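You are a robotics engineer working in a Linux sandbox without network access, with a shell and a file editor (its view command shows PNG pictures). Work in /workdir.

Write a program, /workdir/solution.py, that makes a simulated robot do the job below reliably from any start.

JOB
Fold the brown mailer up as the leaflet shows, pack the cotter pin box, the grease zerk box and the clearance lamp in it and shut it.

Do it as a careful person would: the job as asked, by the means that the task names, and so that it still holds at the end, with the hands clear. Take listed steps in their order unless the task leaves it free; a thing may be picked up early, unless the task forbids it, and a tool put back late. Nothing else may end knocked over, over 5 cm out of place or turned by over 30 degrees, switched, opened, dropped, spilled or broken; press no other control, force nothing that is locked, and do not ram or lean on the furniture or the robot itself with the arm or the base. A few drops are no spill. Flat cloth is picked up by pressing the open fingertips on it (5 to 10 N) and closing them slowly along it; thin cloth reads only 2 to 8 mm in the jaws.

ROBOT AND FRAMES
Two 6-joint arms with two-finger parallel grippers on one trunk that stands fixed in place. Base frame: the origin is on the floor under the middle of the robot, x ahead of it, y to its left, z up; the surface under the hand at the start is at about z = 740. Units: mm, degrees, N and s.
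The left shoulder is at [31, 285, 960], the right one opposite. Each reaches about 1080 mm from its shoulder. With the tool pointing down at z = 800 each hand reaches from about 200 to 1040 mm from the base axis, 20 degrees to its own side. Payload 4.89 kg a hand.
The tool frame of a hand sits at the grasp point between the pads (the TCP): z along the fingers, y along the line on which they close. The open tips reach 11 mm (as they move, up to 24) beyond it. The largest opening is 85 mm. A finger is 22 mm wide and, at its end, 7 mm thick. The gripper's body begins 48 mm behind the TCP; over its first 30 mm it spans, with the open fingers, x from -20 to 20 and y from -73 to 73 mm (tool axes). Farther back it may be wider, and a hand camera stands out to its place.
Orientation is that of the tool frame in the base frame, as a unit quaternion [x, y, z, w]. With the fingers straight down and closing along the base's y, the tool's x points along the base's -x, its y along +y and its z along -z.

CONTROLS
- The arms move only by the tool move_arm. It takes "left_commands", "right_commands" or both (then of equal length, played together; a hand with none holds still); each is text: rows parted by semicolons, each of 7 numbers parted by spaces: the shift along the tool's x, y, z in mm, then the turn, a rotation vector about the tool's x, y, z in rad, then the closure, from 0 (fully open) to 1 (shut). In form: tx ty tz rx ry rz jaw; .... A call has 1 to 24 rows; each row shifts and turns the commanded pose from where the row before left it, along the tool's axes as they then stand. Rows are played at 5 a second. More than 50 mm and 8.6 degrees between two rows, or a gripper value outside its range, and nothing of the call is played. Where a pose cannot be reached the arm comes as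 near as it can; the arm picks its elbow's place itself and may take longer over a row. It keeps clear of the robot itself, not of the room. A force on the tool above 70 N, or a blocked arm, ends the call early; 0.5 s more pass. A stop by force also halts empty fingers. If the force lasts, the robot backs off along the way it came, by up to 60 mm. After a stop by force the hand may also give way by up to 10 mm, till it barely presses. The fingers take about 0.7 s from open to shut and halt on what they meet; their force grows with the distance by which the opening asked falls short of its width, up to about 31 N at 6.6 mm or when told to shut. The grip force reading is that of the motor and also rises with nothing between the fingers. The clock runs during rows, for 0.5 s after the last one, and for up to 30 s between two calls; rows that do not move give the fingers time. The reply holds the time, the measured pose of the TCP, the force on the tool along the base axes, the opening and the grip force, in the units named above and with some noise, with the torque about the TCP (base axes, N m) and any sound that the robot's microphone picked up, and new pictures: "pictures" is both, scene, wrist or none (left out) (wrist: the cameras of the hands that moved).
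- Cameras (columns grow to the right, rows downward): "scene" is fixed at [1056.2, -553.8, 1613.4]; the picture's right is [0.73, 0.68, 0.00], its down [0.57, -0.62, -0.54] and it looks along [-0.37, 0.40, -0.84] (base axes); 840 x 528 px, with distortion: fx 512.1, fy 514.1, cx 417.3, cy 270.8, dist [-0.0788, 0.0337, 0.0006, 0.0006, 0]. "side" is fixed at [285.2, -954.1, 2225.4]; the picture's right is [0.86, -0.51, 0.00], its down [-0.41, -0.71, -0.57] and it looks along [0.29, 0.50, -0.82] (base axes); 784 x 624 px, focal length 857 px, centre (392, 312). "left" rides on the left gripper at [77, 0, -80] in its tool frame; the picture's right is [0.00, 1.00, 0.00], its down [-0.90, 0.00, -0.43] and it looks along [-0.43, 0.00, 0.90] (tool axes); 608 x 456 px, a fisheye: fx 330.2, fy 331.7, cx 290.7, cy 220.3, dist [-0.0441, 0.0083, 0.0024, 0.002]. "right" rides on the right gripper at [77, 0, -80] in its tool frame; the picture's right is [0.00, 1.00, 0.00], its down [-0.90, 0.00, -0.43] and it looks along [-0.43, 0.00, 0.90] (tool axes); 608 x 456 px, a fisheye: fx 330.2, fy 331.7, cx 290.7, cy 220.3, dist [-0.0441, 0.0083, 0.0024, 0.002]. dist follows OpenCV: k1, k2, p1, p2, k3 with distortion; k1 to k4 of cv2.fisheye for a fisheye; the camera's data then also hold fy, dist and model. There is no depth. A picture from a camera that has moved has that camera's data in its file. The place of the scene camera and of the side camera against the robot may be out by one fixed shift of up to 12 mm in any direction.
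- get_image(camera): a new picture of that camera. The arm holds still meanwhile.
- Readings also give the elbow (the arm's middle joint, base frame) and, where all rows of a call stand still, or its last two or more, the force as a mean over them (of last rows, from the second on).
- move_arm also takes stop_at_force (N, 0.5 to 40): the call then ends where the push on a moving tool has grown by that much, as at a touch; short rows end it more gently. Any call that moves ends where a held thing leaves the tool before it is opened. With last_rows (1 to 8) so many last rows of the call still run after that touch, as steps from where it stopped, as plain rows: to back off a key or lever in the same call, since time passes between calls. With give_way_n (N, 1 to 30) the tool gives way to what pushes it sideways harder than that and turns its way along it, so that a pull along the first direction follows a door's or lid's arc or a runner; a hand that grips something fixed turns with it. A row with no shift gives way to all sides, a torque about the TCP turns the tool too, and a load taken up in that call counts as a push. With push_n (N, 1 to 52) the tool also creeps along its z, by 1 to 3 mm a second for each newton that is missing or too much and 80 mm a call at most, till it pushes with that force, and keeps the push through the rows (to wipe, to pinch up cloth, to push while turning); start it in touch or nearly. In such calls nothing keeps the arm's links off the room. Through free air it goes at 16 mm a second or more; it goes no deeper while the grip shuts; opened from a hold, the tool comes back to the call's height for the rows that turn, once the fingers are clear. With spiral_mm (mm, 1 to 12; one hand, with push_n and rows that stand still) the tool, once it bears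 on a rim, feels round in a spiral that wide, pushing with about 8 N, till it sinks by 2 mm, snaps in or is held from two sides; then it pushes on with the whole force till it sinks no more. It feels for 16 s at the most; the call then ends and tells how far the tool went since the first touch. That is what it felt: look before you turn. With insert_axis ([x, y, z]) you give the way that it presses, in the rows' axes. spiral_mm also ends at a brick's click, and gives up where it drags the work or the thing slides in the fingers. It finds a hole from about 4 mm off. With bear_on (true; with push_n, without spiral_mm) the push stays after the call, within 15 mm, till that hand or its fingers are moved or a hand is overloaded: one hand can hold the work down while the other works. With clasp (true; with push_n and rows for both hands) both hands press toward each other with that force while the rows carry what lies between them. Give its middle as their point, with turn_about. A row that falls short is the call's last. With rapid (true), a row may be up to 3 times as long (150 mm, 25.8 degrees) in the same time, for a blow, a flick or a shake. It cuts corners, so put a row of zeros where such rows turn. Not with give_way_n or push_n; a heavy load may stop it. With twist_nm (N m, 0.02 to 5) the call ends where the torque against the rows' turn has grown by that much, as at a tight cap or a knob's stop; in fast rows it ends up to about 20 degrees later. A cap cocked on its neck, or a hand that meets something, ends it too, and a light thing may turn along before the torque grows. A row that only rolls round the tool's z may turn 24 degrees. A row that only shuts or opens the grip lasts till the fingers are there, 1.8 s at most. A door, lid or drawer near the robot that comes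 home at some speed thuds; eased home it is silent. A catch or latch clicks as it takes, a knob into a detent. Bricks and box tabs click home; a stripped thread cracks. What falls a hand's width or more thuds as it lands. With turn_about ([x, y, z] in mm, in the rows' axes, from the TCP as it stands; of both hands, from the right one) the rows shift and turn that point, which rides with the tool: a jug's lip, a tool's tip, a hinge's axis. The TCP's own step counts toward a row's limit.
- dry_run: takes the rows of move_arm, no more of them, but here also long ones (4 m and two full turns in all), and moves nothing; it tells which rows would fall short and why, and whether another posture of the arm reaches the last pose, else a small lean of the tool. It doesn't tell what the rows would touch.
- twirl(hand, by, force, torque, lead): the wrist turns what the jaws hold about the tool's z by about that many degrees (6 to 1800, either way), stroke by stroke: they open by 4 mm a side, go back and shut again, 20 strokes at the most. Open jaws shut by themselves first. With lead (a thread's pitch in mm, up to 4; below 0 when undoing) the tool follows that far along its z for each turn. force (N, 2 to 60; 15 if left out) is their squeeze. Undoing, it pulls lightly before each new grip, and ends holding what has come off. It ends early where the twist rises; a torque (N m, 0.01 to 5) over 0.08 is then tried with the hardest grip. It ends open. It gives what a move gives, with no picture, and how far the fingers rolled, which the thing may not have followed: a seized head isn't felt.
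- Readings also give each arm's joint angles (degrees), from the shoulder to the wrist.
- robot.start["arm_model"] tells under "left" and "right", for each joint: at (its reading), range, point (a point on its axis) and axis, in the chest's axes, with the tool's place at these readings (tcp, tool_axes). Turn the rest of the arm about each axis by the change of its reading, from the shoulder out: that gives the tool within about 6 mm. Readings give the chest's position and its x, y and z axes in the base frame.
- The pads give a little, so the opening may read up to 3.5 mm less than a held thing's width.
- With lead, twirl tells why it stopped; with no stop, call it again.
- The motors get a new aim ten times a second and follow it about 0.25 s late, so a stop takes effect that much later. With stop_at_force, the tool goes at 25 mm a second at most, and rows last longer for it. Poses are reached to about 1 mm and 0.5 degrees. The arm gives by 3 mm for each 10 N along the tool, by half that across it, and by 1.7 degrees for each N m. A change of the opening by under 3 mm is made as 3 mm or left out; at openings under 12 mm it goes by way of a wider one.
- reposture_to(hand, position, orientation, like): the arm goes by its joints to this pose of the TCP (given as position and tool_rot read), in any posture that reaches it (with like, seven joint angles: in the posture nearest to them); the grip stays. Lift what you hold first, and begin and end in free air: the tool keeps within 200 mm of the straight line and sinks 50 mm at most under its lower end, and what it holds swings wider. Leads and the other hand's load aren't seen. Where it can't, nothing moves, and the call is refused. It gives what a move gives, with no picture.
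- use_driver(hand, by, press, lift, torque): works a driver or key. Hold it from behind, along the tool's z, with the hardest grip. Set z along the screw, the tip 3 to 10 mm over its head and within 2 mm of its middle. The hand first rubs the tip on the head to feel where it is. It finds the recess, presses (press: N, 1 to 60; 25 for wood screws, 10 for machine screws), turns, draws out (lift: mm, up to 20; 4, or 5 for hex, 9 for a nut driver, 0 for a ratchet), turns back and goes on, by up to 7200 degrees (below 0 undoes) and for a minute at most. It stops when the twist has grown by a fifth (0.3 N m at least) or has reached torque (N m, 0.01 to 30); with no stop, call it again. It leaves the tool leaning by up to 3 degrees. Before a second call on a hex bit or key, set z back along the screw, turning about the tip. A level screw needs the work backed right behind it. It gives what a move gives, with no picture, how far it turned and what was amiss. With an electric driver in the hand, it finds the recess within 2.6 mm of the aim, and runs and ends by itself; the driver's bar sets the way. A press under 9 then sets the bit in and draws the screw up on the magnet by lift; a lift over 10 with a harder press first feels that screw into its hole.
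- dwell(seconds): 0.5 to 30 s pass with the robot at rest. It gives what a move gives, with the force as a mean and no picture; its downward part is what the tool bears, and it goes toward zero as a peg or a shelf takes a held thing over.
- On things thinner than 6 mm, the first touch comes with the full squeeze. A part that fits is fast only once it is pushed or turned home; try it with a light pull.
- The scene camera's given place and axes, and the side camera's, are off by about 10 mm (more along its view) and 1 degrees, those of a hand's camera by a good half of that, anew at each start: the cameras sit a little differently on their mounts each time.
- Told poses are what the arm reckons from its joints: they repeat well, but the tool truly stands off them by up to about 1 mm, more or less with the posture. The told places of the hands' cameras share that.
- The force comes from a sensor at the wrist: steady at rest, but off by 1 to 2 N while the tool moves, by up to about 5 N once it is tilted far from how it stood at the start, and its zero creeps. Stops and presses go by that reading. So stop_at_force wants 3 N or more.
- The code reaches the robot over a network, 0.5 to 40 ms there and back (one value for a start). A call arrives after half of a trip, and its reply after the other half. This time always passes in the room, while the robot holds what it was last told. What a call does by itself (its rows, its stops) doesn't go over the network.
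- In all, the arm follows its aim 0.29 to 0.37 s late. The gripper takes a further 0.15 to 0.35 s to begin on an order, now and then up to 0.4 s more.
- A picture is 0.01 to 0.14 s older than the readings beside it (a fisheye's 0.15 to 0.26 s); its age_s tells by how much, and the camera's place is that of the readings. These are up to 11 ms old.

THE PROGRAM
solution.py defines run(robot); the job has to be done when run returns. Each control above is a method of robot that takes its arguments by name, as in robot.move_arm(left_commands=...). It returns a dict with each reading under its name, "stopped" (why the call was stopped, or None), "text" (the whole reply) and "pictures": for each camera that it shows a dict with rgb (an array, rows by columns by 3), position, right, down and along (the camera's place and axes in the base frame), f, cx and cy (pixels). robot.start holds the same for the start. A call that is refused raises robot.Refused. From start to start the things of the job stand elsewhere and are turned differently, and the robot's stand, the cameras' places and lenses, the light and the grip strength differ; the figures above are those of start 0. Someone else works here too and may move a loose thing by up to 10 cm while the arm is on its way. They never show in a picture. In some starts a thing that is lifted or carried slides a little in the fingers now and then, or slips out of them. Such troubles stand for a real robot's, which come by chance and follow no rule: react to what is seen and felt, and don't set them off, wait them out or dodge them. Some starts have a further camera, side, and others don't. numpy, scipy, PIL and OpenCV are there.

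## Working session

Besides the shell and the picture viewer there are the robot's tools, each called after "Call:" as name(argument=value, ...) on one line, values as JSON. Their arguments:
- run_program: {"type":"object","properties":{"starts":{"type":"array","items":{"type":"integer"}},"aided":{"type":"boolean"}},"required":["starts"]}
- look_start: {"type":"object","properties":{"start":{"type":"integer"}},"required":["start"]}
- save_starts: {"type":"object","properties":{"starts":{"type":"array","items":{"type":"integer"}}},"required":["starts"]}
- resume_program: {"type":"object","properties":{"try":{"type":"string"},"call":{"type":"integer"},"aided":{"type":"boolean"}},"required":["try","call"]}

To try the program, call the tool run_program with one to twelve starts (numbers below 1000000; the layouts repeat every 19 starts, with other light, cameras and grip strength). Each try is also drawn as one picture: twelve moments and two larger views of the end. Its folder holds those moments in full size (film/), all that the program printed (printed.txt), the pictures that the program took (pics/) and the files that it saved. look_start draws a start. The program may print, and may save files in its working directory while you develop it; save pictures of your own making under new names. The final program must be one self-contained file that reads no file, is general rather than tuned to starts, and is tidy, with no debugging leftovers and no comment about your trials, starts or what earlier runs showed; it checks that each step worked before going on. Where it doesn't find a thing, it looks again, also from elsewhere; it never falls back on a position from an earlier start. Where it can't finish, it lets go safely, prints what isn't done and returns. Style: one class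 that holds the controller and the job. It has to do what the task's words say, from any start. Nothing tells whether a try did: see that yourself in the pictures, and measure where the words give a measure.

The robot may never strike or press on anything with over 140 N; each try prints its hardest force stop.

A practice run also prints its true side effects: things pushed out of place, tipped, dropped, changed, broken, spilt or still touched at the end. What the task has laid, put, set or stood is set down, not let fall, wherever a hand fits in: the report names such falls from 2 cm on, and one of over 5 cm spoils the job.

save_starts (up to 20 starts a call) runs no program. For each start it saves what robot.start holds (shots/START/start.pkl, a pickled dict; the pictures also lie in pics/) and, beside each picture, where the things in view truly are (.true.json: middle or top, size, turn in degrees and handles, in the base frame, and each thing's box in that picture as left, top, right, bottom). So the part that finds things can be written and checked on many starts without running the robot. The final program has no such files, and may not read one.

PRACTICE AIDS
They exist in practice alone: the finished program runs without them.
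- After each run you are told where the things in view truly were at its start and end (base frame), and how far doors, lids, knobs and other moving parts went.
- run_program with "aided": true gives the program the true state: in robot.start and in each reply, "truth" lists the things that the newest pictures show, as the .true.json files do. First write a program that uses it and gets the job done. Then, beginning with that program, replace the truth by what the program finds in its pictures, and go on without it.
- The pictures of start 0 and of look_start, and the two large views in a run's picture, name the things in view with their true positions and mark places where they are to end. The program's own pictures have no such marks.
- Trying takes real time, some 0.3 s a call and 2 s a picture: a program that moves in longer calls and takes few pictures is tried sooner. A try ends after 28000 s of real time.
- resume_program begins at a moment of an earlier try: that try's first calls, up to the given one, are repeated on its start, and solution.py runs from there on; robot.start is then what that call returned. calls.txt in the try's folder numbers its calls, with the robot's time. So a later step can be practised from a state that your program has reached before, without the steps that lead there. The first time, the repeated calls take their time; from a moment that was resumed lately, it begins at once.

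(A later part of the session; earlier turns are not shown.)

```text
truly, parts that move: brown mailer right front ear turns from 90 (shut) to 0 (open) degrees: -0 at the start, -15.9 to 153.3 on the way, 89.5 at the end; brown mailer front wall turns from 90 (shut) to 0 (open) degrees: -0 at the start, -4.7 to 143.7 on the way, 89.3 at the end; brown mailer left inner wall turns from 90 (shut) to 0 (open) degrees: 0 at the start, 0 to 105.9 on the way, 86.3 at the end; brown mailer right outer wall turns from 90 (shut) to 0 (open) degrees: -0 at the start, -0 to 90.4 on the way, 89.6 at the end; brown mailer right wall top turns from 90 (shut) to 0 (open) degrees: 0 at the start, 0 to 98.4 on the way, 93.1 at the end; brown mailer left front ear turns from 90 (shut) to 0 (open) degrees: -0 at the start, -15.9 to 153.1 on the way, 89.5 at the end; brown mailer left wall top turns from 90 (shut) to 0 (open) degrees: 0 at the start, -0.6 to 98.7 on the way, 93.1 at the end; brown mailer right inner wall turns from 90 (shut) to 0 (open) degrees: 0 at the start, 0 to 107.4 on the way, 86.4 at the end
The mailer is folded, packed and shut.

start 22: the program ran to its end; ended at 801 s after 442 calls; force stops 0; side effects: none; picture: runs/054_start22/film.png
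truly, at the start (base frame, mm): brown mailer middle [793.0, -116.0, 741.0], turned 158.0 degrees; cotter pin box middle [625.0, 197.0, 748.0], turned 165.0 degrees; brown mailer inside top [792.0, -120.0, 743.0], turned 158.0 degrees; grease zerk box middle [852.0, 198.0, 748.0], turned -45.0 degrees; clearance lamp middle [655.0, -458.0, 748.0], turned -112.0 degrees; brown mailer right lid wing middle [619.0, -245.0, 741.0], turned to 0.0 degrees (shut 90.0, open 0.0); brown mailer lid middle [725.0, -288.0, 741.0], turned to -0.0 degrees (shut 90.0, open 0.0); brown mailer tuck flap middle [693.0, -369.0, 741.0], turned to -0.0 degrees (shut 90.0, open 0.0); brown mailer right back ear middle [648.0, -157.0, 741.0], turned to 0.0 degrees (shut 90.0, open 0.0); brown mailer back wall middle [759.0, -203.0, 741.0], turned to -0.0 degrees (shut 90.0, open 0.0); brown mailer left lid wing middle [832.0, -329.0, 741.0], turned to 0.0 degrees (shut 90.0, open 0.0); brown mailer right front ear middle [715.0, 13.0, 741.0], turned to -0.0 degrees (shut 90.0, open 0.0); brown mailer right outer wall middle [668.0, -66.0, 741.0], turned to -0.0 degrees (shut 90.0, open 0.0); brown mailer left back ear middle [871.0, -245.0, 741.0], turned to 0.0 degrees (shut 90.0, open 0.0); brown mailer right wall top middle [631.0, -52.0, 741.0], turned to 0.0 degrees (shut 90.0, open 0.0); brown mailer right inner wall middle [594.0, -37.0, 741.0], turned to 0.0 degrees (shut 90.0, open 0.0)
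truly, at the end (base frame, mm): brown mailer middle [615.0, -62.0, 741.0], turned -88.0 degrees; cotter pin box middle [620.0, -18.0, 751.0], turned -177.0 degrees; brown mailer inside top [619.0, -61.0, 743.0], turned -88.0 degrees; grease zerk box middle [624.0, -112.0, 751.0], turned 3.0 degrees; clearance lamp middle [615.0, -64.0, 751.0], turned -178.0 degrees; brown mailer right wall top middle [619.0, -157.0, 814.0], turned to 93.3 degrees (shut 90.0, open 0.0); brown mailer left wall top middle [612.0, 34.0, 814.0], turned to 92.0 degrees (shut 90.0, open 0.0); brown mailer right front ear middle [587.0, -158.0, 777.0], turned to 89.5 degrees (shut 90.0, open 0.0); brown mailer left front ear middle [580.0, 32.0, 777.0], turned to 89.5 degrees (shut 90.0, open 0.0); brown mailer right outer wall middle [619.0, -160.0, 778.0], turned to 89.6 degrees (shut 90.0, open 0.0); brown mailer left outer wall middle [611.0, 37.0, 778.0], turned to 89.6 degrees (shut 90.0, open 0.0); brown mailer right inner wall middle [619.0, -153.0, 778.0], turned to 86.1 degrees (shut 90.0, open 0.0); brown mailer left inner wall middle [612.0, 30.0, 778.0], turned to 87.5 degrees (shut 90.0, open 0.0); brown mailer left lid wing middle [614.0, 25.0, 785.0], turned to 90.6 degrees (shut 90.0, open 0.0); brown mailer right lid wing middle [620.0, -147.0, 785.0], turned to 93.2 degrees (shut 90.0, open 0.0); brown mailer right back ear middle [649.0, -155.0, 776.0], turned to 89.5 degrees (shut 90.0, open 0.0)
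truly, parts that move: brown mailer right lid wing turns from 90 (shut) to 0 (open) degrees: 0 at the start, -0.1 to 162.2 on the way, 93.2 at the end; brown mailer lid turns from 90 (shut) to 0 (open) degrees: -0 at the start, -8.6 to 91.4 on the way, 91.4 at the end; brown mailer tuck flap turns from 90 (shut) to 0 (open) degrees: -0 at the start, -0 to 116.4 on the way, 88.2 at the end; brown mailer right back ear turns from 90 (shut) to 0 (open) degrees: 0 at the start, -33.1 to 155.3 on the way, 89.5 at the end; brown mailer back wall turns from 90 (shut) to 0 (open) degrees: -0 at the start, -1.7 to 149.5 on the way, 91 at the end; brown mailer left lid wing turns from 90 (shut) to 0 (open) degrees: 0 at the start, 0 to 157.9 on the way, 90.6 at the end; brown mailer right front ear turns from 90 (shut) to 0 (open) degrees: -0 at the start, -17.7 to 158 on the way, 89.5 at the end; brown mailer right outer wall turns from 90 (shut) to 0 (open) degrees: -0 at the start, -0.1 to 90.4 on the way, 89.6 at the end
The mailer is folded, packed and shut.

start 23: the program ran to its end; ended at 707 s after 379 calls; force stops 0; side effects: none; picture: runs/054_start23/film.png
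truly, at the start (base frame, mm): brown mailer middle [639.0, -29.0, 741.0], turned -81.0 degrees; cotter pin box middle [892.0, 146.0, 748.0], turned -66.0 degrees; brown mailer inside top [642.0, -28.0, 743.0], turned -81.0 degrees; grease zerk box middle [618.0, 348.0, 748.0], turned -170.0 degrees; clearance lamp middle [780.0, -389.0, 748.0], turned 103.0 degrees; brown mailer right inner wall middle [671.0, -241.0, 741.0], turned to 0.0 degrees (shut 90.0, open 0.0); brown mailer right wall top middle [665.0, -202.0, 741.0], turned to 0.0 degrees (shut 90.0, open 0.0); brown mailer left inner wall middle [606.0, 183.0, 741.0], turned to 0.0 degrees (shut 90.0, open 0.0); brown mailer left wall top middle [612.0, 144.0, 741.0], turned to 0.0 degrees (shut 90.0, open 0.0); brown mailer right outer wall middle [659.0, -162.0, 741.0], turned to -0.0 degrees (shut 90.0, open 0.0); brown mailer right front ear middle [566.0, -162.0, 741.0], turned to -0.0 degrees (shut 90.0, open 0.0); brown mailer left outer wall middle [618.0, 104.0, 741.0], turned to -0.0 degrees (shut 90.0, open 0.0); brown mailer left front ear middle [530.0, 76.0, 741.0], turned to -0.0 degrees (shut 90.0, open 0.0); brown mailer left back ear middle [711.0, 104.0, 741.0], turned to 0.0 degrees (shut 90.0, open 0.0); brown mailer right back ear middle [747.0, -134.0, 741.0], turned to 0.0 degrees (shut 90.0, open 0.0); brown mailer front wall middle [547.0, -43.0, 741.0], turned to -0.0 degrees (shut 90.0, open 0.0)
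truly, at the end (base frame, mm): brown mailer middle [621.0, -27.0, 741.0], turned -88.0 degrees; cotter pin box middle [625.0, 25.0, 751.0], turned 1.0 degrees; brown mailer inside top [625.0, -27.0, 743.0], turned -88.0 degrees; grease zerk box middle [627.0, -78.0, 751.0], turned -179.0 degrees; clearance lamp middle [623.0, -30.0, 751.0], turned -178.0 degrees; brown mailer right wall top middle [625.0, -122.0, 814.0], turned to 93.0 degrees (shut 90.0, open 0.0); brown mailer left wall top middle [617.0, 68.0, 814.0], turned to 91.8 degrees (shut 90.0, open 0.0); brown mailer right front ear middle [593.0, -123.0, 777.0], turned to 89.5 degrees (shut 90.0, open 0.0); brown mailer right outer wall middle [625.0, -126.0, 778.0], turned to 89.6 degrees (shut 90.0, open 0.0); brown mailer left front ear middle [586.0, 67.0, 777.0], turned to 89.5 degrees (shut 90.0, open 0.0); brown mailer left outer wall middle [617.0, 71.0, 778.0], turned to 89.6 degrees (shut 90.0, open 0.0); brown mailer right inner wall middle [624.0, -118.0, 778.0], turned to 86.4 degrees (shut 90.0, open 0.0); brown mailer right lid wing middle [626.0, -113.0, 785.0], turned to 91.4 degrees (shut 90.0, open 0.0); brown mailer left inner wall middle [617.0, 64.0, 778.0], turned to 87.6 degrees (shut 90.0, open 0.0); brown mailer left lid wing middle [619.0, 60.0, 785.0], turned to 90.4 degrees (shut 90.0, open 0.0); brown mailer right back ear middle [655.0, -121.0, 776.0], turned to 89.5 degrees (shut 90.0, open 0.0)
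truly, parts that move: brown mailer right inner wall turns from 90 (shut) to 0 (open) degrees: 0 at the start, 0 to 107.9 on the way, 86.4 at the end; brown mailer right wall top turns from 90 (shut) to 0 (open) degrees: 0 at the start, 0 to 98.4 on the way, 93 at the end; brown mailer left inner wall turns from 90 (shut) to 0 (open) degrees: 0 at the start, 0 to 107.7 on the way, 87.6 at the end; brown mailer left wall top turns from 90 (shut) to 0 (open) degrees: 0 at the start, -0.6 to 98.3 on the way, 91.8 at the end; brown mailer right outer wall turns from 90 (shut) to 0 (open) degrees: -0 at the start, -0 to 90.4 on the way, 89.6 at the end; brown mailer right front ear turns from 90 (shut) to 0 (open) degrees: -0 at the start, -18.5 to 153.2 on the way, 89.5 at the end; brown mailer left outer wall turns from 90 (shut) to 0 (open) degrees: -0 at the start, -0 to 90.4 on the way, 89.6 at the end; brown mailer left front ear turns from 90 (shut) to 0 (open) degrees: -0 at the start, -18.5 to 154 on the way, 89.5 at the end
The mailer is folded, packed and shut.

start 26: the program ran to its end; ended at 762 s after 403 calls; force stops 0; side effects: none; picture: runs/054_start26/film.png
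truly, at the start (base frame, mm): brown mailer middle [622.0, 180.0, 741.0], turned -63.0 degrees; cotter pin box middle [661.0, 526.0, 748.0], turned -11.0 degrees; brown mailer inside top [626.0, 182.0, 743.0], turned -63.0 degrees; grease zerk box middle [834.0, 540.0, 748.0], turned -95.0 degrees; clearance lamp middle [643.0, -226.0, 748.0], turned -89.0 degrees; brown mailer right inner wall middle [720.0, -10.0, 741.0], turned to 0.0 degrees (shut 90.0, open 0.0); brown mailer right front ear middle [595.0, 32.0, 741.0], turned to -0.0 degrees (shut 90.0, open 0.0); brown mailer right wall top middle [702.0, 25.0, 741.0], turned to 0.0 degrees (shut 90.0, open 0.0); brown mailer right outer wall middle [684.0, 60.0, 741.0], turned to -0.0 degrees (shut 90.0, open 0.0); brown mailer left inner wall middle [524.0, 371.0, 741.0], turned to 0.0 degrees (shut 90.0, open 0.0); brown mailer right back ear middle [758.0, 115.0, 741.0], turned to 0.0 degrees (shut 90.0, open 0.0); brown mailer left wall top middle [542.0, 336.0, 741.0], turned to 0.0 degrees (shut 90.0, open 0.0); brown mailer front wall middle [540.0, 138.0, 741.0], turned to -0.0 degrees (shut 90.0, open 0.0); brown mailer left outer wall middle [560.0, 300.0, 741.0], turned to -0.0 degrees (shut 90.0, open 0.0); brown mailer left front ear middle [486.0, 245.0, 741.0], turned to -0.0 degrees (shut 90.0, open 0.0); brown mailer left back ear middle [649.0, 329.0, 741.0], turned to 0.0 degrees (shut 90.0, open 0.0)
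truly, at the end (base frame, mm): brown mailer middle [571.0, 59.0, 741.0], turned -87.0 degrees; cotter pin box middle [576.0, 104.0, 751.0], turned 3.0 degrees; grease zerk box middle [582.0, 8.0, 751.0], turned -179.0 degrees; brown mailer right wall top middle [577.0, -36.0, 814.0], turned to 93.4 degrees (shut 90.0, open 0.0); brown mailer left wall top middle [566.0, 154.0, 814.0], turned to 93.1 degrees (shut 90.0, open 0.0); brown mailer right front ear middle [545.0, -38.0, 777.0], turned to 89.5 degrees (shut 90.0, open 0.0); brown mailer left front ear middle [534.0, 152.0, 777.0], turned to 89.5 degrees (shut 90.0, open 0.0); brown mailer right outer wall middle [577.0, -40.0, 778.0], turned to 89.6 degrees (shut 90.0, open 0.0); brown mailer left outer wall middle [566.0, 157.0, 778.0], turned to 89.6 degrees (shut 90.0, open 0.0); brown mailer right inner wall middle [576.0, -32.0, 778.0], turned to 86.1 degrees (shut 90.0, open 0.0); brown mailer left inner wall middle [566.0, 150.0, 778.0], turned to 86.4 degrees (shut 90.0, open 0.0); brown mailer left lid wing middle [568.0, 146.0, 785.0], turned to 89.9 degrees (shut 90.0, open 0.0); brown mailer right lid wing middle [578.0, -27.0, 785.0], turned to 92.2 degrees (shut 90.0, open 0.0); brown mailer right back ear middle [607.0, -34.0, 776.0], turned to 89.5 degrees (shut 90.0, open 0.0); brown mailer left back ear middle [597.0, 156.0, 776.0], turned to 89.5 degrees (shut 90.0, open 0.0); brown mailer lid middle [572.0, 59.0, 812.0], turned to 91.4 degrees (shut 90.0, open 0.0)
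truly, parts that move: brown mailer right inner wall turns from 90 (shut) to 0 (open) degrees: 0 at the start, 0 to 107.4 on the way, 86.1 at the end; brown mailer right front ear turns from 90 (shut) to 0 (open) degrees: -0 at the start, -18.8 to 155.3 on the way, 89.5 at the end; brown mailer right wall top turns from 90 (shut) to 0 (open) degrees: 0 at the start, 0 to 98.6 on the way, 93.4 at the end; brown mailer right outer wall turns from 90 (shut) to 0 (open) degrees: -0 at the start, -0.1 to 90.4 on the way, 89.6 at the end; brown mailer left inner wall turns from 90 (shut) to 0 (open) degrees: 0 at the start, 0 to 107.9 on the way, 86.4 at the end; brown mailer right back ear turns from 90 (shut) to 0 (open) degrees: 0 at the start, -35.5 to 157.1 on the way, 89.5 at the end; brown mailer left wall top turns from 90 (shut) to 0 (open) degrees: 0 at the start, -0.6 to 98.3 on the way, 93.1 at the end; brown mailer front wall turns from 90 (shut) to 0 (open) degrees: -0 at the start, -4.9 to 144.8 on the way, 89.3 at the end
The mailer is folded, packed and shut.

start 27: the program ran to its end; ended at 734 s after 392 calls; force stops 0; side effects: none; picture: runs/054_start27/film.png
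truly, at the start (base frame, mm): brown mailer middle [711.0, -94.0, 741.0], turned -41.0 degrees; cotter pin box middle [668.0, 356.0, 748.0], turned 68.0 degrees; brown mailer inside top [714.0, -91.0, 743.0], turned -41.0 degrees; grease zerk box middle [792.0, 332.0, 748.0], turned 30.0 degrees; clearance lamp middle [744.0, -331.0, 748.0], turned 33.0 degrees; brown mailer front wall middle [650.0, -164.0, 741.0], turned to 0.0 degrees (shut 90.0, open 0.0); brown mailer right front ear middle [741.0, -242.0, 741.0], turned to -0.0 degrees (shut 90.0, open 0.0); brown mailer left inner wall middle [550.0, 47.0, 741.0], turned to 0.0 degrees (shut 90.0, open 0.0); brown mailer left lid wing middle [747.0, 119.0, 741.0], turned to 0.0 degrees (shut 90.0, open 0.0); brown mailer left back ear middle [681.0, 54.0, 741.0], turned to 0.0 degrees (shut 90.0, open 0.0); brown mailer left front ear middle [560.0, -84.0, 741.0], turned to -0.0 degrees (shut 90.0, open 0.0); brown mailer left wall top middle [580.0, 21.0, 741.0], turned to 0.0 degrees (shut 90.0, open 0.0); brown mailer left outer wall middle [610.0, -5.0, 741.0], turned to -0.0 degrees (shut 90.0, open 0.0); brown mailer right outer wall middle [812.0, -183.0, 741.0], turned to -0.0 degrees (shut 90.0, open 0.0); brown mailer right wall top middle [842.0, -210.0, 741.0], turned to 0.0 degrees (shut 90.0, open 0.0); brown mailer right inner wall middle [872.0, -236.0, 741.0], turned to 0.0 degrees (shut 90.0, open 0.0)
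truly, at the end (base frame, mm): brown mailer middle [619.0, 2.0, 741.0], turned -87.0 degrees; cotter pin box middle [621.0, 52.0, 751.0], turned 3.0 degrees; brown mailer inside top [623.0, 2.0, 743.0], turned -87.0 degrees; grease zerk box middle [627.0, -48.0, 751.0], turned 6.0 degrees; clearance lamp middle [622.0, -2.0, 751.0], turned 3.0 degrees; brown mailer left wall top middle [614.0, 97.0, 814.0], turned to 93.1 degrees (shut 90.0, open 0.0); brown mailer right wall top middle [625.0, -93.0, 814.0], turned to 93.5 degrees (shut 90.0, open 0.0); brown mailer left front ear middle [582.0, 95.0, 777.0], turned to 89.5 degrees (shut 90.0, open 0.0); brown mailer right front ear middle [593.0, -95.0, 777.0], turned to 89.5 degrees (shut 90.0, open 0.0); brown mailer left outer wall middle [613.0, 100.0, 778.0], turned to 89.6 degrees (shut 90.0, open 0.0); brown mailer right outer wall middle [625.0, -96.0, 778.0], turned to 89.6 degrees (shut 90.0, open 0.0); brown mailer left inner wall middle [614.0, 93.0, 778.0], turned to 86.3 degrees (shut 90.0, open 0.0); brown mailer left lid wing middle [616.0, 89.0, 785.0], turned to 90.5 degrees (shut 90.0, open 0.0); brown mailer right inner wall middle [624.0, -89.0, 778.0], turned to 85.9 degrees (shut 90.0, open 0.0); brown mailer right lid wing middle [626.0, -84.0, 785.0], turned to 91.9 degrees (shut 90.0, open 0.0); brown mailer left back ear middle [644.0, 99.0, 776.0], turned to 89.5 degrees (shut 90.0, open 0.0)
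truly, parts that move: brown mailer front wall turns from 90 (shut) to 0 (open) degrees: 0 at the start, -4.8 to 144.6 on the way, 89.4 at the end; brown mailer right front ear turns from 90 (shut) to 0 (open) degrees: -0 at the start, -18.4 to 156.7 on the way, 89.5 at the end; brown mailer left inner wall turns from 90 (shut) to 0 (open) degrees: 0 at the start, 0 to 108.6 on the way, 86.3 at the end; brown mailer left lid wing turns from 90 (shut) to 0 (open) degrees: 0 at the start, 0 to 158.6 on the way, 90.5 at the end; brown mailer left back ear turns from 90 (shut) to 0 (open) degrees: 0 at the start, -37.2 to 155.5 on the way, 89.5 at the end; brown mailer left front ear turns from 90 (shut) to 0 (open) degrees: -0 at the start, -18.4 to 158.5 on the way, 89.5 at the end; brown mailer left wall top turns from 90 (shut) to 0 (open) degrees: 0 at the start, -0.6 to 99 on the way, 93.1 at the end; brown mailer left outer wall turns from 90 (shut) to 0 (open) degrees: -0 at the start, -0.1 to 90.4 on the way, 89.6 at the end
The mailer is folded, packed and shut.

start 28: the program ran to its end; ended at 711 s after 385 calls; force stops 0; side effects: none; picture: runs/054_start28/film.png
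truly, at the start (base frame, mm): brown mailer middle [683.0, 23.0, 741.0], turned -93.0 degrees; cotter pin box middle [894.0, 235.0, 748.0], turned -47.0 degrees; brown mailer inside top [687.0, 23.0, 743.0], turned -93.0 degrees; grease zerk box middle [662.0, 358.0, 748.0], turned 2.0 degrees; clearance lamp middle [660.0, -393.0, 748.0], turned 71.0 degrees; brown mailer right inner wall middle [672.0, -191.0, 741.0], turned to 0.0 degrees (shut 90.0, open 0.0); brown mailer right wall top middle [674.0, -151.0, 741.0], turned to 0.0 degrees (shut 90.0, open 0.0); brown mailer left inner wall middle [694.0, 237.0, 741.0], turned to 0.0 degrees (shut 90.0, open 0.0); brown mailer right outer wall middle [676.0, -112.0, 741.0], turned to -0.0 degrees (shut 90.0, open 0.0); brown mailer left wall top middle [692.0, 198.0, 741.0], turned to 0.0 degrees (shut 90.0, open 0.0); brown mailer right back ear middle [768.0, -101.0, 741.0], turned to 0.0 degrees (shut 90.0, open 0.0); brown mailer left front ear middle [597.0, 148.0, 741.0], turned to -0.0 degrees (shut 90.0, open 0.0); brown mailer left outer wall middle [690.0, 158.0, 741.0], turned to -0.0 degrees (shut 90.0, open 0.0); brown mailer right lid wing middle [861.0, -100.0, 741.0], turned to 0.0 degrees (shut 90.0, open 0.0); brown mailer right front ear middle [585.0, -92.0, 741.0], turned to -0.0 degrees (shut 90.0, open 0.0); brown mailer left back ear middle [780.0, 139.0, 741.0], turned to 0.0 degrees (shut 90.0, open 0.0)
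truly, at the end (base frame, mm): brown mailer middle [626.0, 23.0, 741.0], turned -88.0 degrees; cotter pin box middle [629.0, 67.0, 751.0], turned 0.0 degrees; brown mailer inside top [630.0, 23.0, 743.0], turned -88.0 degrees; grease zerk box middle [632.0, -30.0, 751.0], turned 1.0 degrees; clearance lamp middle [625.0, 19.0, 751.0], turned 2.0 degrees; brown mailer right wall top middle [629.0, -73.0, 814.0], turned to 93.4 degrees (shut 90.0, open 0.0); brown mailer left wall top middle [623.0, 118.0, 814.0], turned to 91.1 degrees (shut 90.0, open 0.0); brown mailer right front ear middle [597.0, -74.0, 777.0], turned to 89.5 degrees (shut 90.0, open 0.0); brown mailer right outer wall middle [629.0, -76.0, 778.0], turned to 89.6 degrees (shut 90.0, open 0.0); brown mailer left outer wall middle [623.0, 121.0, 778.0], turned to 89.6 degrees (shut 90.0, open 0.0); brown mailer right inner wall middle [629.0, -69.0, 778.0], turned to 86.0 degrees (shut 90.0, open 0.0); brown mailer left inner wall middle [623.0, 114.0, 778.0], turned to 88.4 degrees (shut 90.0, open 0.0); brown mailer right lid wing middle [630.0, -64.0, 785.0], turned to 91.1 degrees (shut 90.0, open 0.0); brown mailer left lid wing middle [625.0, 109.0, 785.0], turned to 90.8 degrees (shut 90.0, open 0.0); brown mailer right back ear middle [659.0, -72.0, 776.0], turned to 89.5 degrees (shut 90.0, open 0.0); brown mailer left back ear middle [653.0, 119.0, 776.0], turned to 89.5 degrees (shut 90.0, open 0.0)
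truly, parts that move: brown mailer right inner wall turns from 90 (shut) to 0 (open) degrees: 0 at the start, 0 to 108.4 on the way, 86 at the end; brown mailer right wall top turns from 90 (shut) to 0 (open) degrees: 0 at the start, 0 to 98.5 on the way, 93.4 at the end; brown mailer left inner wall turns from 90 (shut) to 0 (open) degrees: 0 at the start, 0 to 108 on the way, 88.4 at the end; brown mailer right outer wall turns from 90 (shut) to 0 (open) degrees: -0 at the start, -0 to 90.4 on the way, 89.6 at the end; brown mailer left wall top turns from 90 (shut) to 0 (open) degrees: 0 at the start, -0.6 to 98.1 on the way, 91.1 at the end; brown mailer right back ear turns from 90 (shut) to 0 (open) degrees: 0 at the start, -36 to 155.4 on the way, 89.5 at the end; brown mailer left front ear turns from 90 (shut) to 0 (open) degrees: -0 at the start, -18.9 to 154.8 on the way, 89.5 at the end; brown mailer left outer wall turns from 90 (shut) to 0 (open) degrees: -0 at the start, -0.2 to 90.3 on the way, 89.6 at the end
The mailer is folded, packed and shut.

start 31: the program ran to its end; ended at 740 s after 407 calls; force stops 0; side effects: none; picture: runs/054_start31/film.png
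truly, at the start (base frame, mm): brown mailer middle [646.0, -113.0, 741.0], turned -104.0 degrees; cotter pin box middle [819.0, 194.0, 748.0], turned 29.0 degrees; brown mailer inside top [650.0, -114.0, 743.0], turned -104.0 degrees; grease zerk box middle [777.0, 350.0, 748.0], turned -176.0 degrees; clearance lamp middle [792.0, -350.0, 748.0], turned -95.0 degrees; brown mailer right outer wall middle [614.0, -244.0, 741.0], turned to -0.0 degrees (shut 90.0, open 0.0); brown mailer right wall top middle [605.0, -283.0, 741.0], turned to 0.0 degrees (shut 90.0, open 0.0); brown mailer right front ear middle [529.0, -208.0, 741.0], turned to -0.0 degrees (shut 90.0, open 0.0); brown mailer right inner wall middle [596.0, -321.0, 741.0], turned to 0.0 degrees (shut 90.0, open 0.0); brown mailer right back ear middle [707.0, -251.0, 741.0], turned to 0.0 degrees (shut 90.0, open 0.0); brown mailer front wall middle [556.0, -91.0, 741.0], turned to -0.0 degrees (shut 90.0, open 0.0); brown mailer back wall middle [737.0, -135.0, 741.0], turned to -0.0 degrees (shut 90.0, open 0.0); brown mailer right lid wing middle [798.0, -267.0, 741.0], turned to 0.0 degrees (shut 90.0, open 0.0); brown mailer lid middle [825.0, -157.0, 741.0], turned to -0.0 degrees (shut 90.0, open 0.0); brown mailer left front ear middle [585.0, 25.0, 741.0], turned to -0.0 degrees (shut 90.0, open 0.0); brown mailer left inner wall middle [697.0, 95.0, 741.0], turned to 0.0 degrees (shut 90.0, open 0.0)
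truly, at the end (base frame, mm): brown mailer middle [580.0, -67.0, 741.0], turned -91.0 degrees; brown mailer inside top [584.0, -67.0, 743.0], turned -91.0 degrees; grease zerk box middle [587.0, -120.0, 751.0], turned -179.0 degrees; clearance lamp middle [584.0, -70.0, 751.0], turned 179.0 degrees; brown mailer left wall top middle [581.0, 28.0, 815.0], turned to 89.9 degrees (shut 90.0, open 0.0); brown mailer right wall top middle [578.0, -162.0, 814.0], turned to 93.7 degrees (shut 90.0, open 0.0); brown mailer left front ear middle [549.0, 29.0, 777.0], turned to 89.5 degrees (shut 90.0, open 0.0); brown mailer right front ear middle [547.0, -162.0, 777.0], turned to 89.5 degrees (shut 90.0, open 0.0); brown mailer left outer wall middle [581.0, 32.0, 778.0], turned to 89.6 degrees (shut 90.0, open 0.0); brown mailer right outer wall middle [578.0, -165.0, 778.0], turned to 89.6 degrees (shut 90.0, open 0.0); brown mailer left inner wall middle [581.0, 25.0, 779.0], turned to 89.5 degrees (shut 90.0, open 0.0); brown mailer left lid wing middle [583.0, 20.0, 785.0], turned to 89.3 degrees (shut 90.0, open 0.0); brown mailer right inner wall middle [578.0, -158.0, 778.0], turned to 85.7 degrees (shut 90.0, open 0.0); brown mailer right lid wing middle [580.0, -153.0, 785.0], turned to 91.9 degrees (shut 90.0, open 0.0); brown mailer left back ear middle [612.0, 28.0, 776.0], turned to 89.5 degrees (shut 90.0, open 0.0); brown mailer right back ear middle [609.0, -162.0, 776.0], turned to 89.5 degrees (shut 90.0, open 0.0)
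truly, parts that move: brown mailer right outer wall turns from 90 (shut) to 0 (open) degrees: -0 at the start, -0 to 90.4 on the way, 89.6 at the end; brown mailer right wall top turns from 90 (shut) to 0 (open) degrees: 0 at the start, 0 to 98.8 on the way, 93.7 at the end; brown mailer right front ear turns from 90 (shut) to 0 (open) degrees: -0 at the start, -19.8 to 158.6 on the way, 89.5 at the end; brown mailer right inner wall turns from 90 (shut) to 0 (open) degrees: 0 at the start, 0 to 99.1 on the way, 85.7 at the end; brown mailer right back ear turns from 90 (shut) to 0 (open) degrees: 0 at the start, -35.9 to 155.4 on the way, 89.5 at the end; brown mailer front wall turns from 90 (shut) to 0 (open) degrees: -0 at the start, -4.5 to 145.2 on the way, 89.3 at the end; brown mailer back wall turns from 90 (shut) to 0 (open) degrees: -0 at the start, -1.1 to 150.2 on the way, 91 at the end; brown mailer right lid wing turns from 90 (shut) to 0 (open) degrees: 0 at the start, -0.7 to 160.7 on the way, 91.9 at the end
The mailer is folded, packed and shut.

start 33: the program ran to its end; ended at 729 s after 394 calls; force stops 0; side effects: none; picture: runs/054_start33/film.png
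truly, at the start (base frame, mm): brown mailer middle [703.0, -171.0, 741.0], turned -50.0 degrees; cotter pin box middle [599.0, 398.0, 748.0], turned 168.0 degrees; brown mailer inside top [706.0, -168.0, 743.0], turned -50.0 degrees; grease zerk box middle [648.0, 206.0, 748.0], turned -92.0 degrees; clearance lamp middle [669.0, -431.0, 748.0], turned 23.0 degrees; brown mailer front wall middle [632.0, -230.0, 741.0], turned to 0.0 degrees (shut 90.0, open 0.0); brown mailer left front ear middle [556.0, -137.0, 741.0], turned to -0.0 degrees (shut 90.0, open 0.0); brown mailer left inner wall middle [566.0, -7.0, 741.0], turned to 0.0 degrees (shut 90.0, open 0.0); brown mailer right front ear middle [710.0, -322.0, 741.0], turned to -0.0 degrees (shut 90.0, open 0.0); brown mailer left outer wall middle [617.0, -67.0, 741.0], turned to -0.0 degrees (shut 90.0, open 0.0); brown mailer left wall top middle [591.0, -37.0, 741.0], turned to 0.0 degrees (shut 90.0, open 0.0); brown mailer right outer wall middle [790.0, -275.0, 741.0], turned to -0.0 degrees (shut 90.0, open 0.0); brown mailer left back ear middle [697.0, -20.0, 741.0], turned to 0.0 degrees (shut 90.0, open 0.0); brown mailer back wall middle [775.0, -111.0, 741.0], turned to -0.0 degrees (shut 90.0, open 0.0); brown mailer right wall top middle [815.0, -305.0, 741.0], turned to 0.0 degrees (shut 90.0, open 0.0); brown mailer left lid wing middle [772.0, 34.0, 741.0], turned to 0.0 degrees (shut 90.0, open 0.0)
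truly, at the end (base frame, mm): brown mailer middle [574.0, -68.0, 741.0], turned -85.0 degrees; brown mailer inside top [578.0, -67.0, 743.0], turned -85.0 degrees; grease zerk box middle [582.0, -123.0, 751.0], turned -175.0 degrees; clearance lamp middle [575.0, -70.0, 751.0], turned 5.0 degrees; brown mailer left wall top middle [566.0, 27.0, 814.0], turned to 93.1 degrees (shut 90.0, open 0.0); brown mailer right wall top middle [581.0, -163.0, 814.0], turned to 93.2 degrees (shut 90.0, open 0.0); brown mailer left front ear middle [534.0, 24.0, 777.0], turned to 89.5 degrees (shut 90.0, open 0.0); brown mailer right front ear middle [550.0, -165.0, 777.0], turned to 89.5 degrees (shut 90.0, open 0.0); brown mailer left outer wall middle [565.0, 30.0, 778.0], turned to 89.6 degrees (shut 90.0, open 0.0); brown mailer right outer wall middle [582.0, -166.0, 778.0], turned to 89.6 degrees (shut 90.0, open 0.0); brown mailer left inner wall middle [566.0, 23.0, 778.0], turned to 86.3 degrees (shut 90.0, open 0.0); brown mailer left lid wing middle [569.0, 19.0, 785.0], turned to 91.3 degrees (shut 90.0, open 0.0); brown mailer right inner wall middle [581.0, -159.0, 778.0], turned to 86.2 degrees (shut 90.0, open 0.0); brown mailer right lid wing middle [583.0, -154.0, 785.0], turned to 90.7 degrees (shut 90.0, open 0.0); brown mailer left back ear middle [596.0, 30.0, 776.0], turned to 89.5 degrees (shut 90.0, open 0.0); brown mailer right back ear middle [612.0, -160.0, 776.0], turned to 89.5 degrees (shut 90.0, open 0.0)
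truly, parts that move: brown mailer front wall turns from 90 (shut) to 0 (open) degrees: 0 at the start, -4.7 to 145.2 on the way, 89.4 at the end; brown mailer left front ear turns from 90 (shut) to 0 (open) degrees: -0 at the start, -19.8 to 153.5 on the way, 89.5 at the end; brown mailer left inner wall turns from 90 (shut) to 0 (open) degrees: 0 at the start, 0 to 107.2 on the way, 86.3 at the end; brown mailer right front ear turns from 90 (shut) to 0 (open) degrees: -0 at the start, -19.8 to 157.4 on the way, 89.5 at the end; brown mailer left outer wall turns from 90 (shut) to 0 (open) degrees: -0 at the start, -0 to 90.4 on the way, 89.6 at the end; brown mailer left wall top turns from 90 (shut) to 0 (open) degrees: 0 at the start, -0.6 to 98.5 on the way, 93.1 at the end; brown mailer right outer wall turns from 90 (shut) to 0 (open) degrees: -0 at the start, -0 to 90.4 on the way, 89.6 at the end; brown mailer left back ear turns from 90 (shut) to 0 (open) degrees: 0 at the start, -39.5 to 157.8 on the way, 89.5 at the end
The mailer is folded, packed and shut.
```

View /workdir/runs/054_start26/film.png

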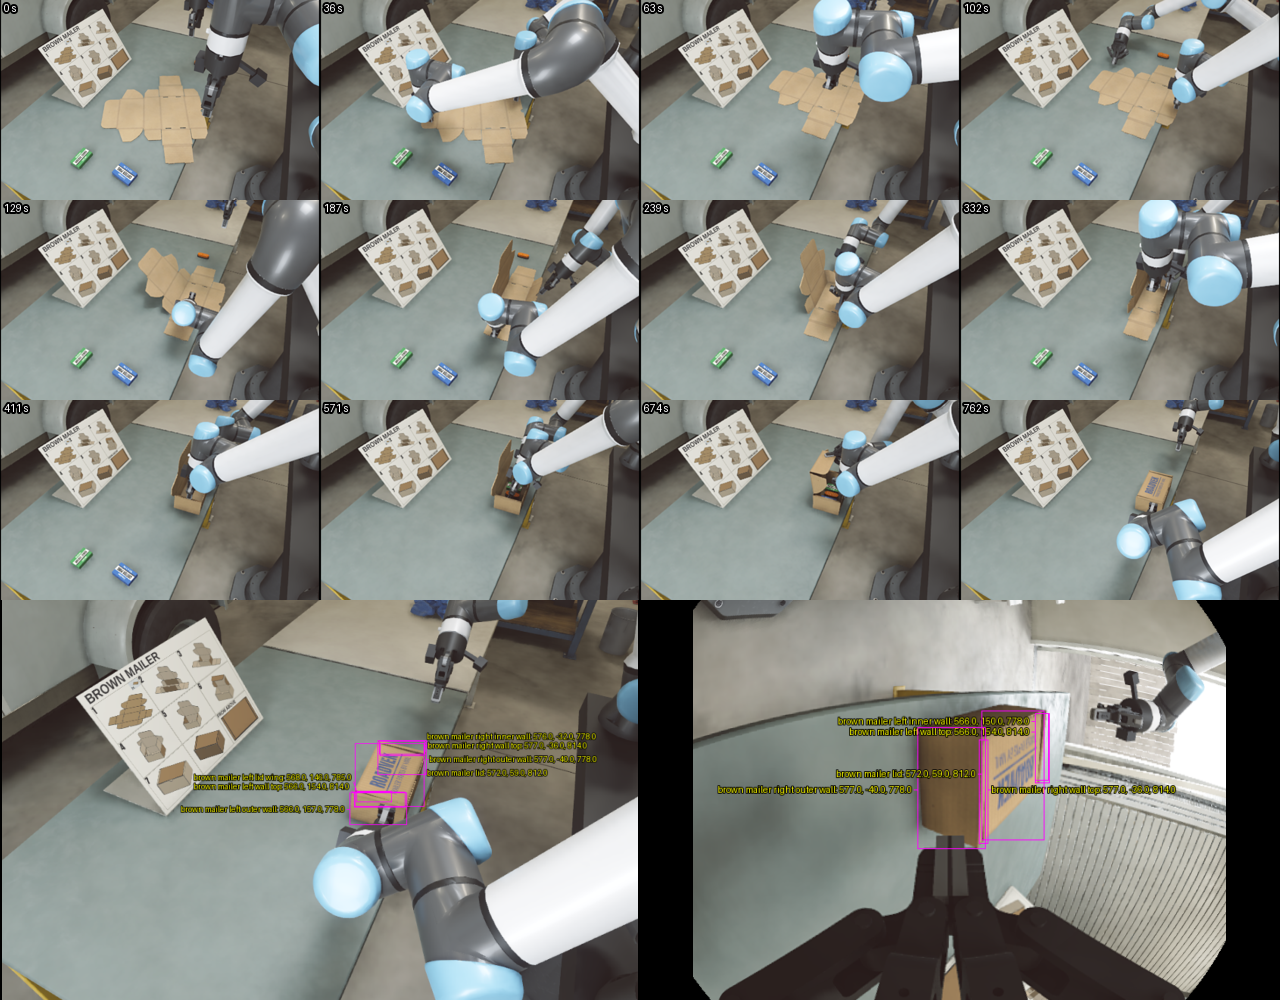

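```bash
cd /workdir; ls runs/054_start26 runs/054_start26/film; for s in 26 31 33; do ls runs/054_start$s/pics | grep png | tail -22 | tr '\n' ' '; echo; done; cat dev/show.py; tail -5 runs/054_start26/calls.txt
```

```text
runs/054_start26:
calls.txt
film
film.png
pics
printed.txt
solution.py

runs/054_start26/film:
00_0s.png
01_36s.png
02_63s.png
03_102s.png
04_129s.png
05_187s.png
06_239s.png
07_332s.png
08_411s.png
09_571s.png
10_674s.png
11_762s.png
344_right.png 345_left.png 349_left.png 353_right.png 354_left.png 365_left.png 369_right.png 370_left.png 374_right.png 378_right.png 379_left.png 390_right.png 394_right.png 395_left.png 409_right.png 410_left.png 433_right.png 434_left.png 445_right.png 446_left.png 453_right.png 454_left.png 
346_right.png 347_left.png 351_left.png 356_right.png 357_left.png 367_left.png 371_right.png 372_left.png 377_right.png 381_right.png 382_left.png 392_right.png 396_right.png 397_left.png 411_right.png 412_left.png 435_right.png 436_left.png 449_right.png 450_left.png 456_right.png 457_left.png 
329_right.png 335_right.png 344_right.png 348_right.png 349_left.png 353_left.png 358_right.png 359_left.png 369_left.png 373_right.png 374_left.png 379_right.png 383_right.png 384_left.png 398_right.png 399_left.png 421_right.png 422_left.png 435_right.png 436_left.png 443_right.png 444_left.png 
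from off import *; from mont import mont
d=rdir(sys.argv[1]); m=picmap(d); mont([m[int(n.split('@')[0])]+('@'+n.split('@')[1] if '@' in n else '') for n in sys.argv[4:]],cols=int(sys.argv[2]),h=int(sys.argv[3]))
399 758.5 s move_arm
400 760.6 s move_arm
401 761.6 s dwell
402 761.6 s get_image
403 761.7 s get_image
```

```bash
cd /workdir; python3 - <<'P'
import glob,cv2,numpy as np,os
rows=[]
for s in (19,20,21,22,23,26,27,28,31,33):
    f=sorted(glob.glob(f'runs/054_start{s}/pics/*_right.png'))
    # inspect after wings, and the last one
    ims=[cv2.resize(cv2.imread(x),(320,240)) for x in (f[-4],f[-1])]
    im=np.hstack(ims); cv2.putText(im,str(s),(5,22),0,0.8,(0,255,255),2); rows.append(im)
cv2.imwrite('v/a.png',np.vstack([np.hstack(rows[i:i+2]) for i in range(0,10,2)]))
P
```

```text
(no output)
```

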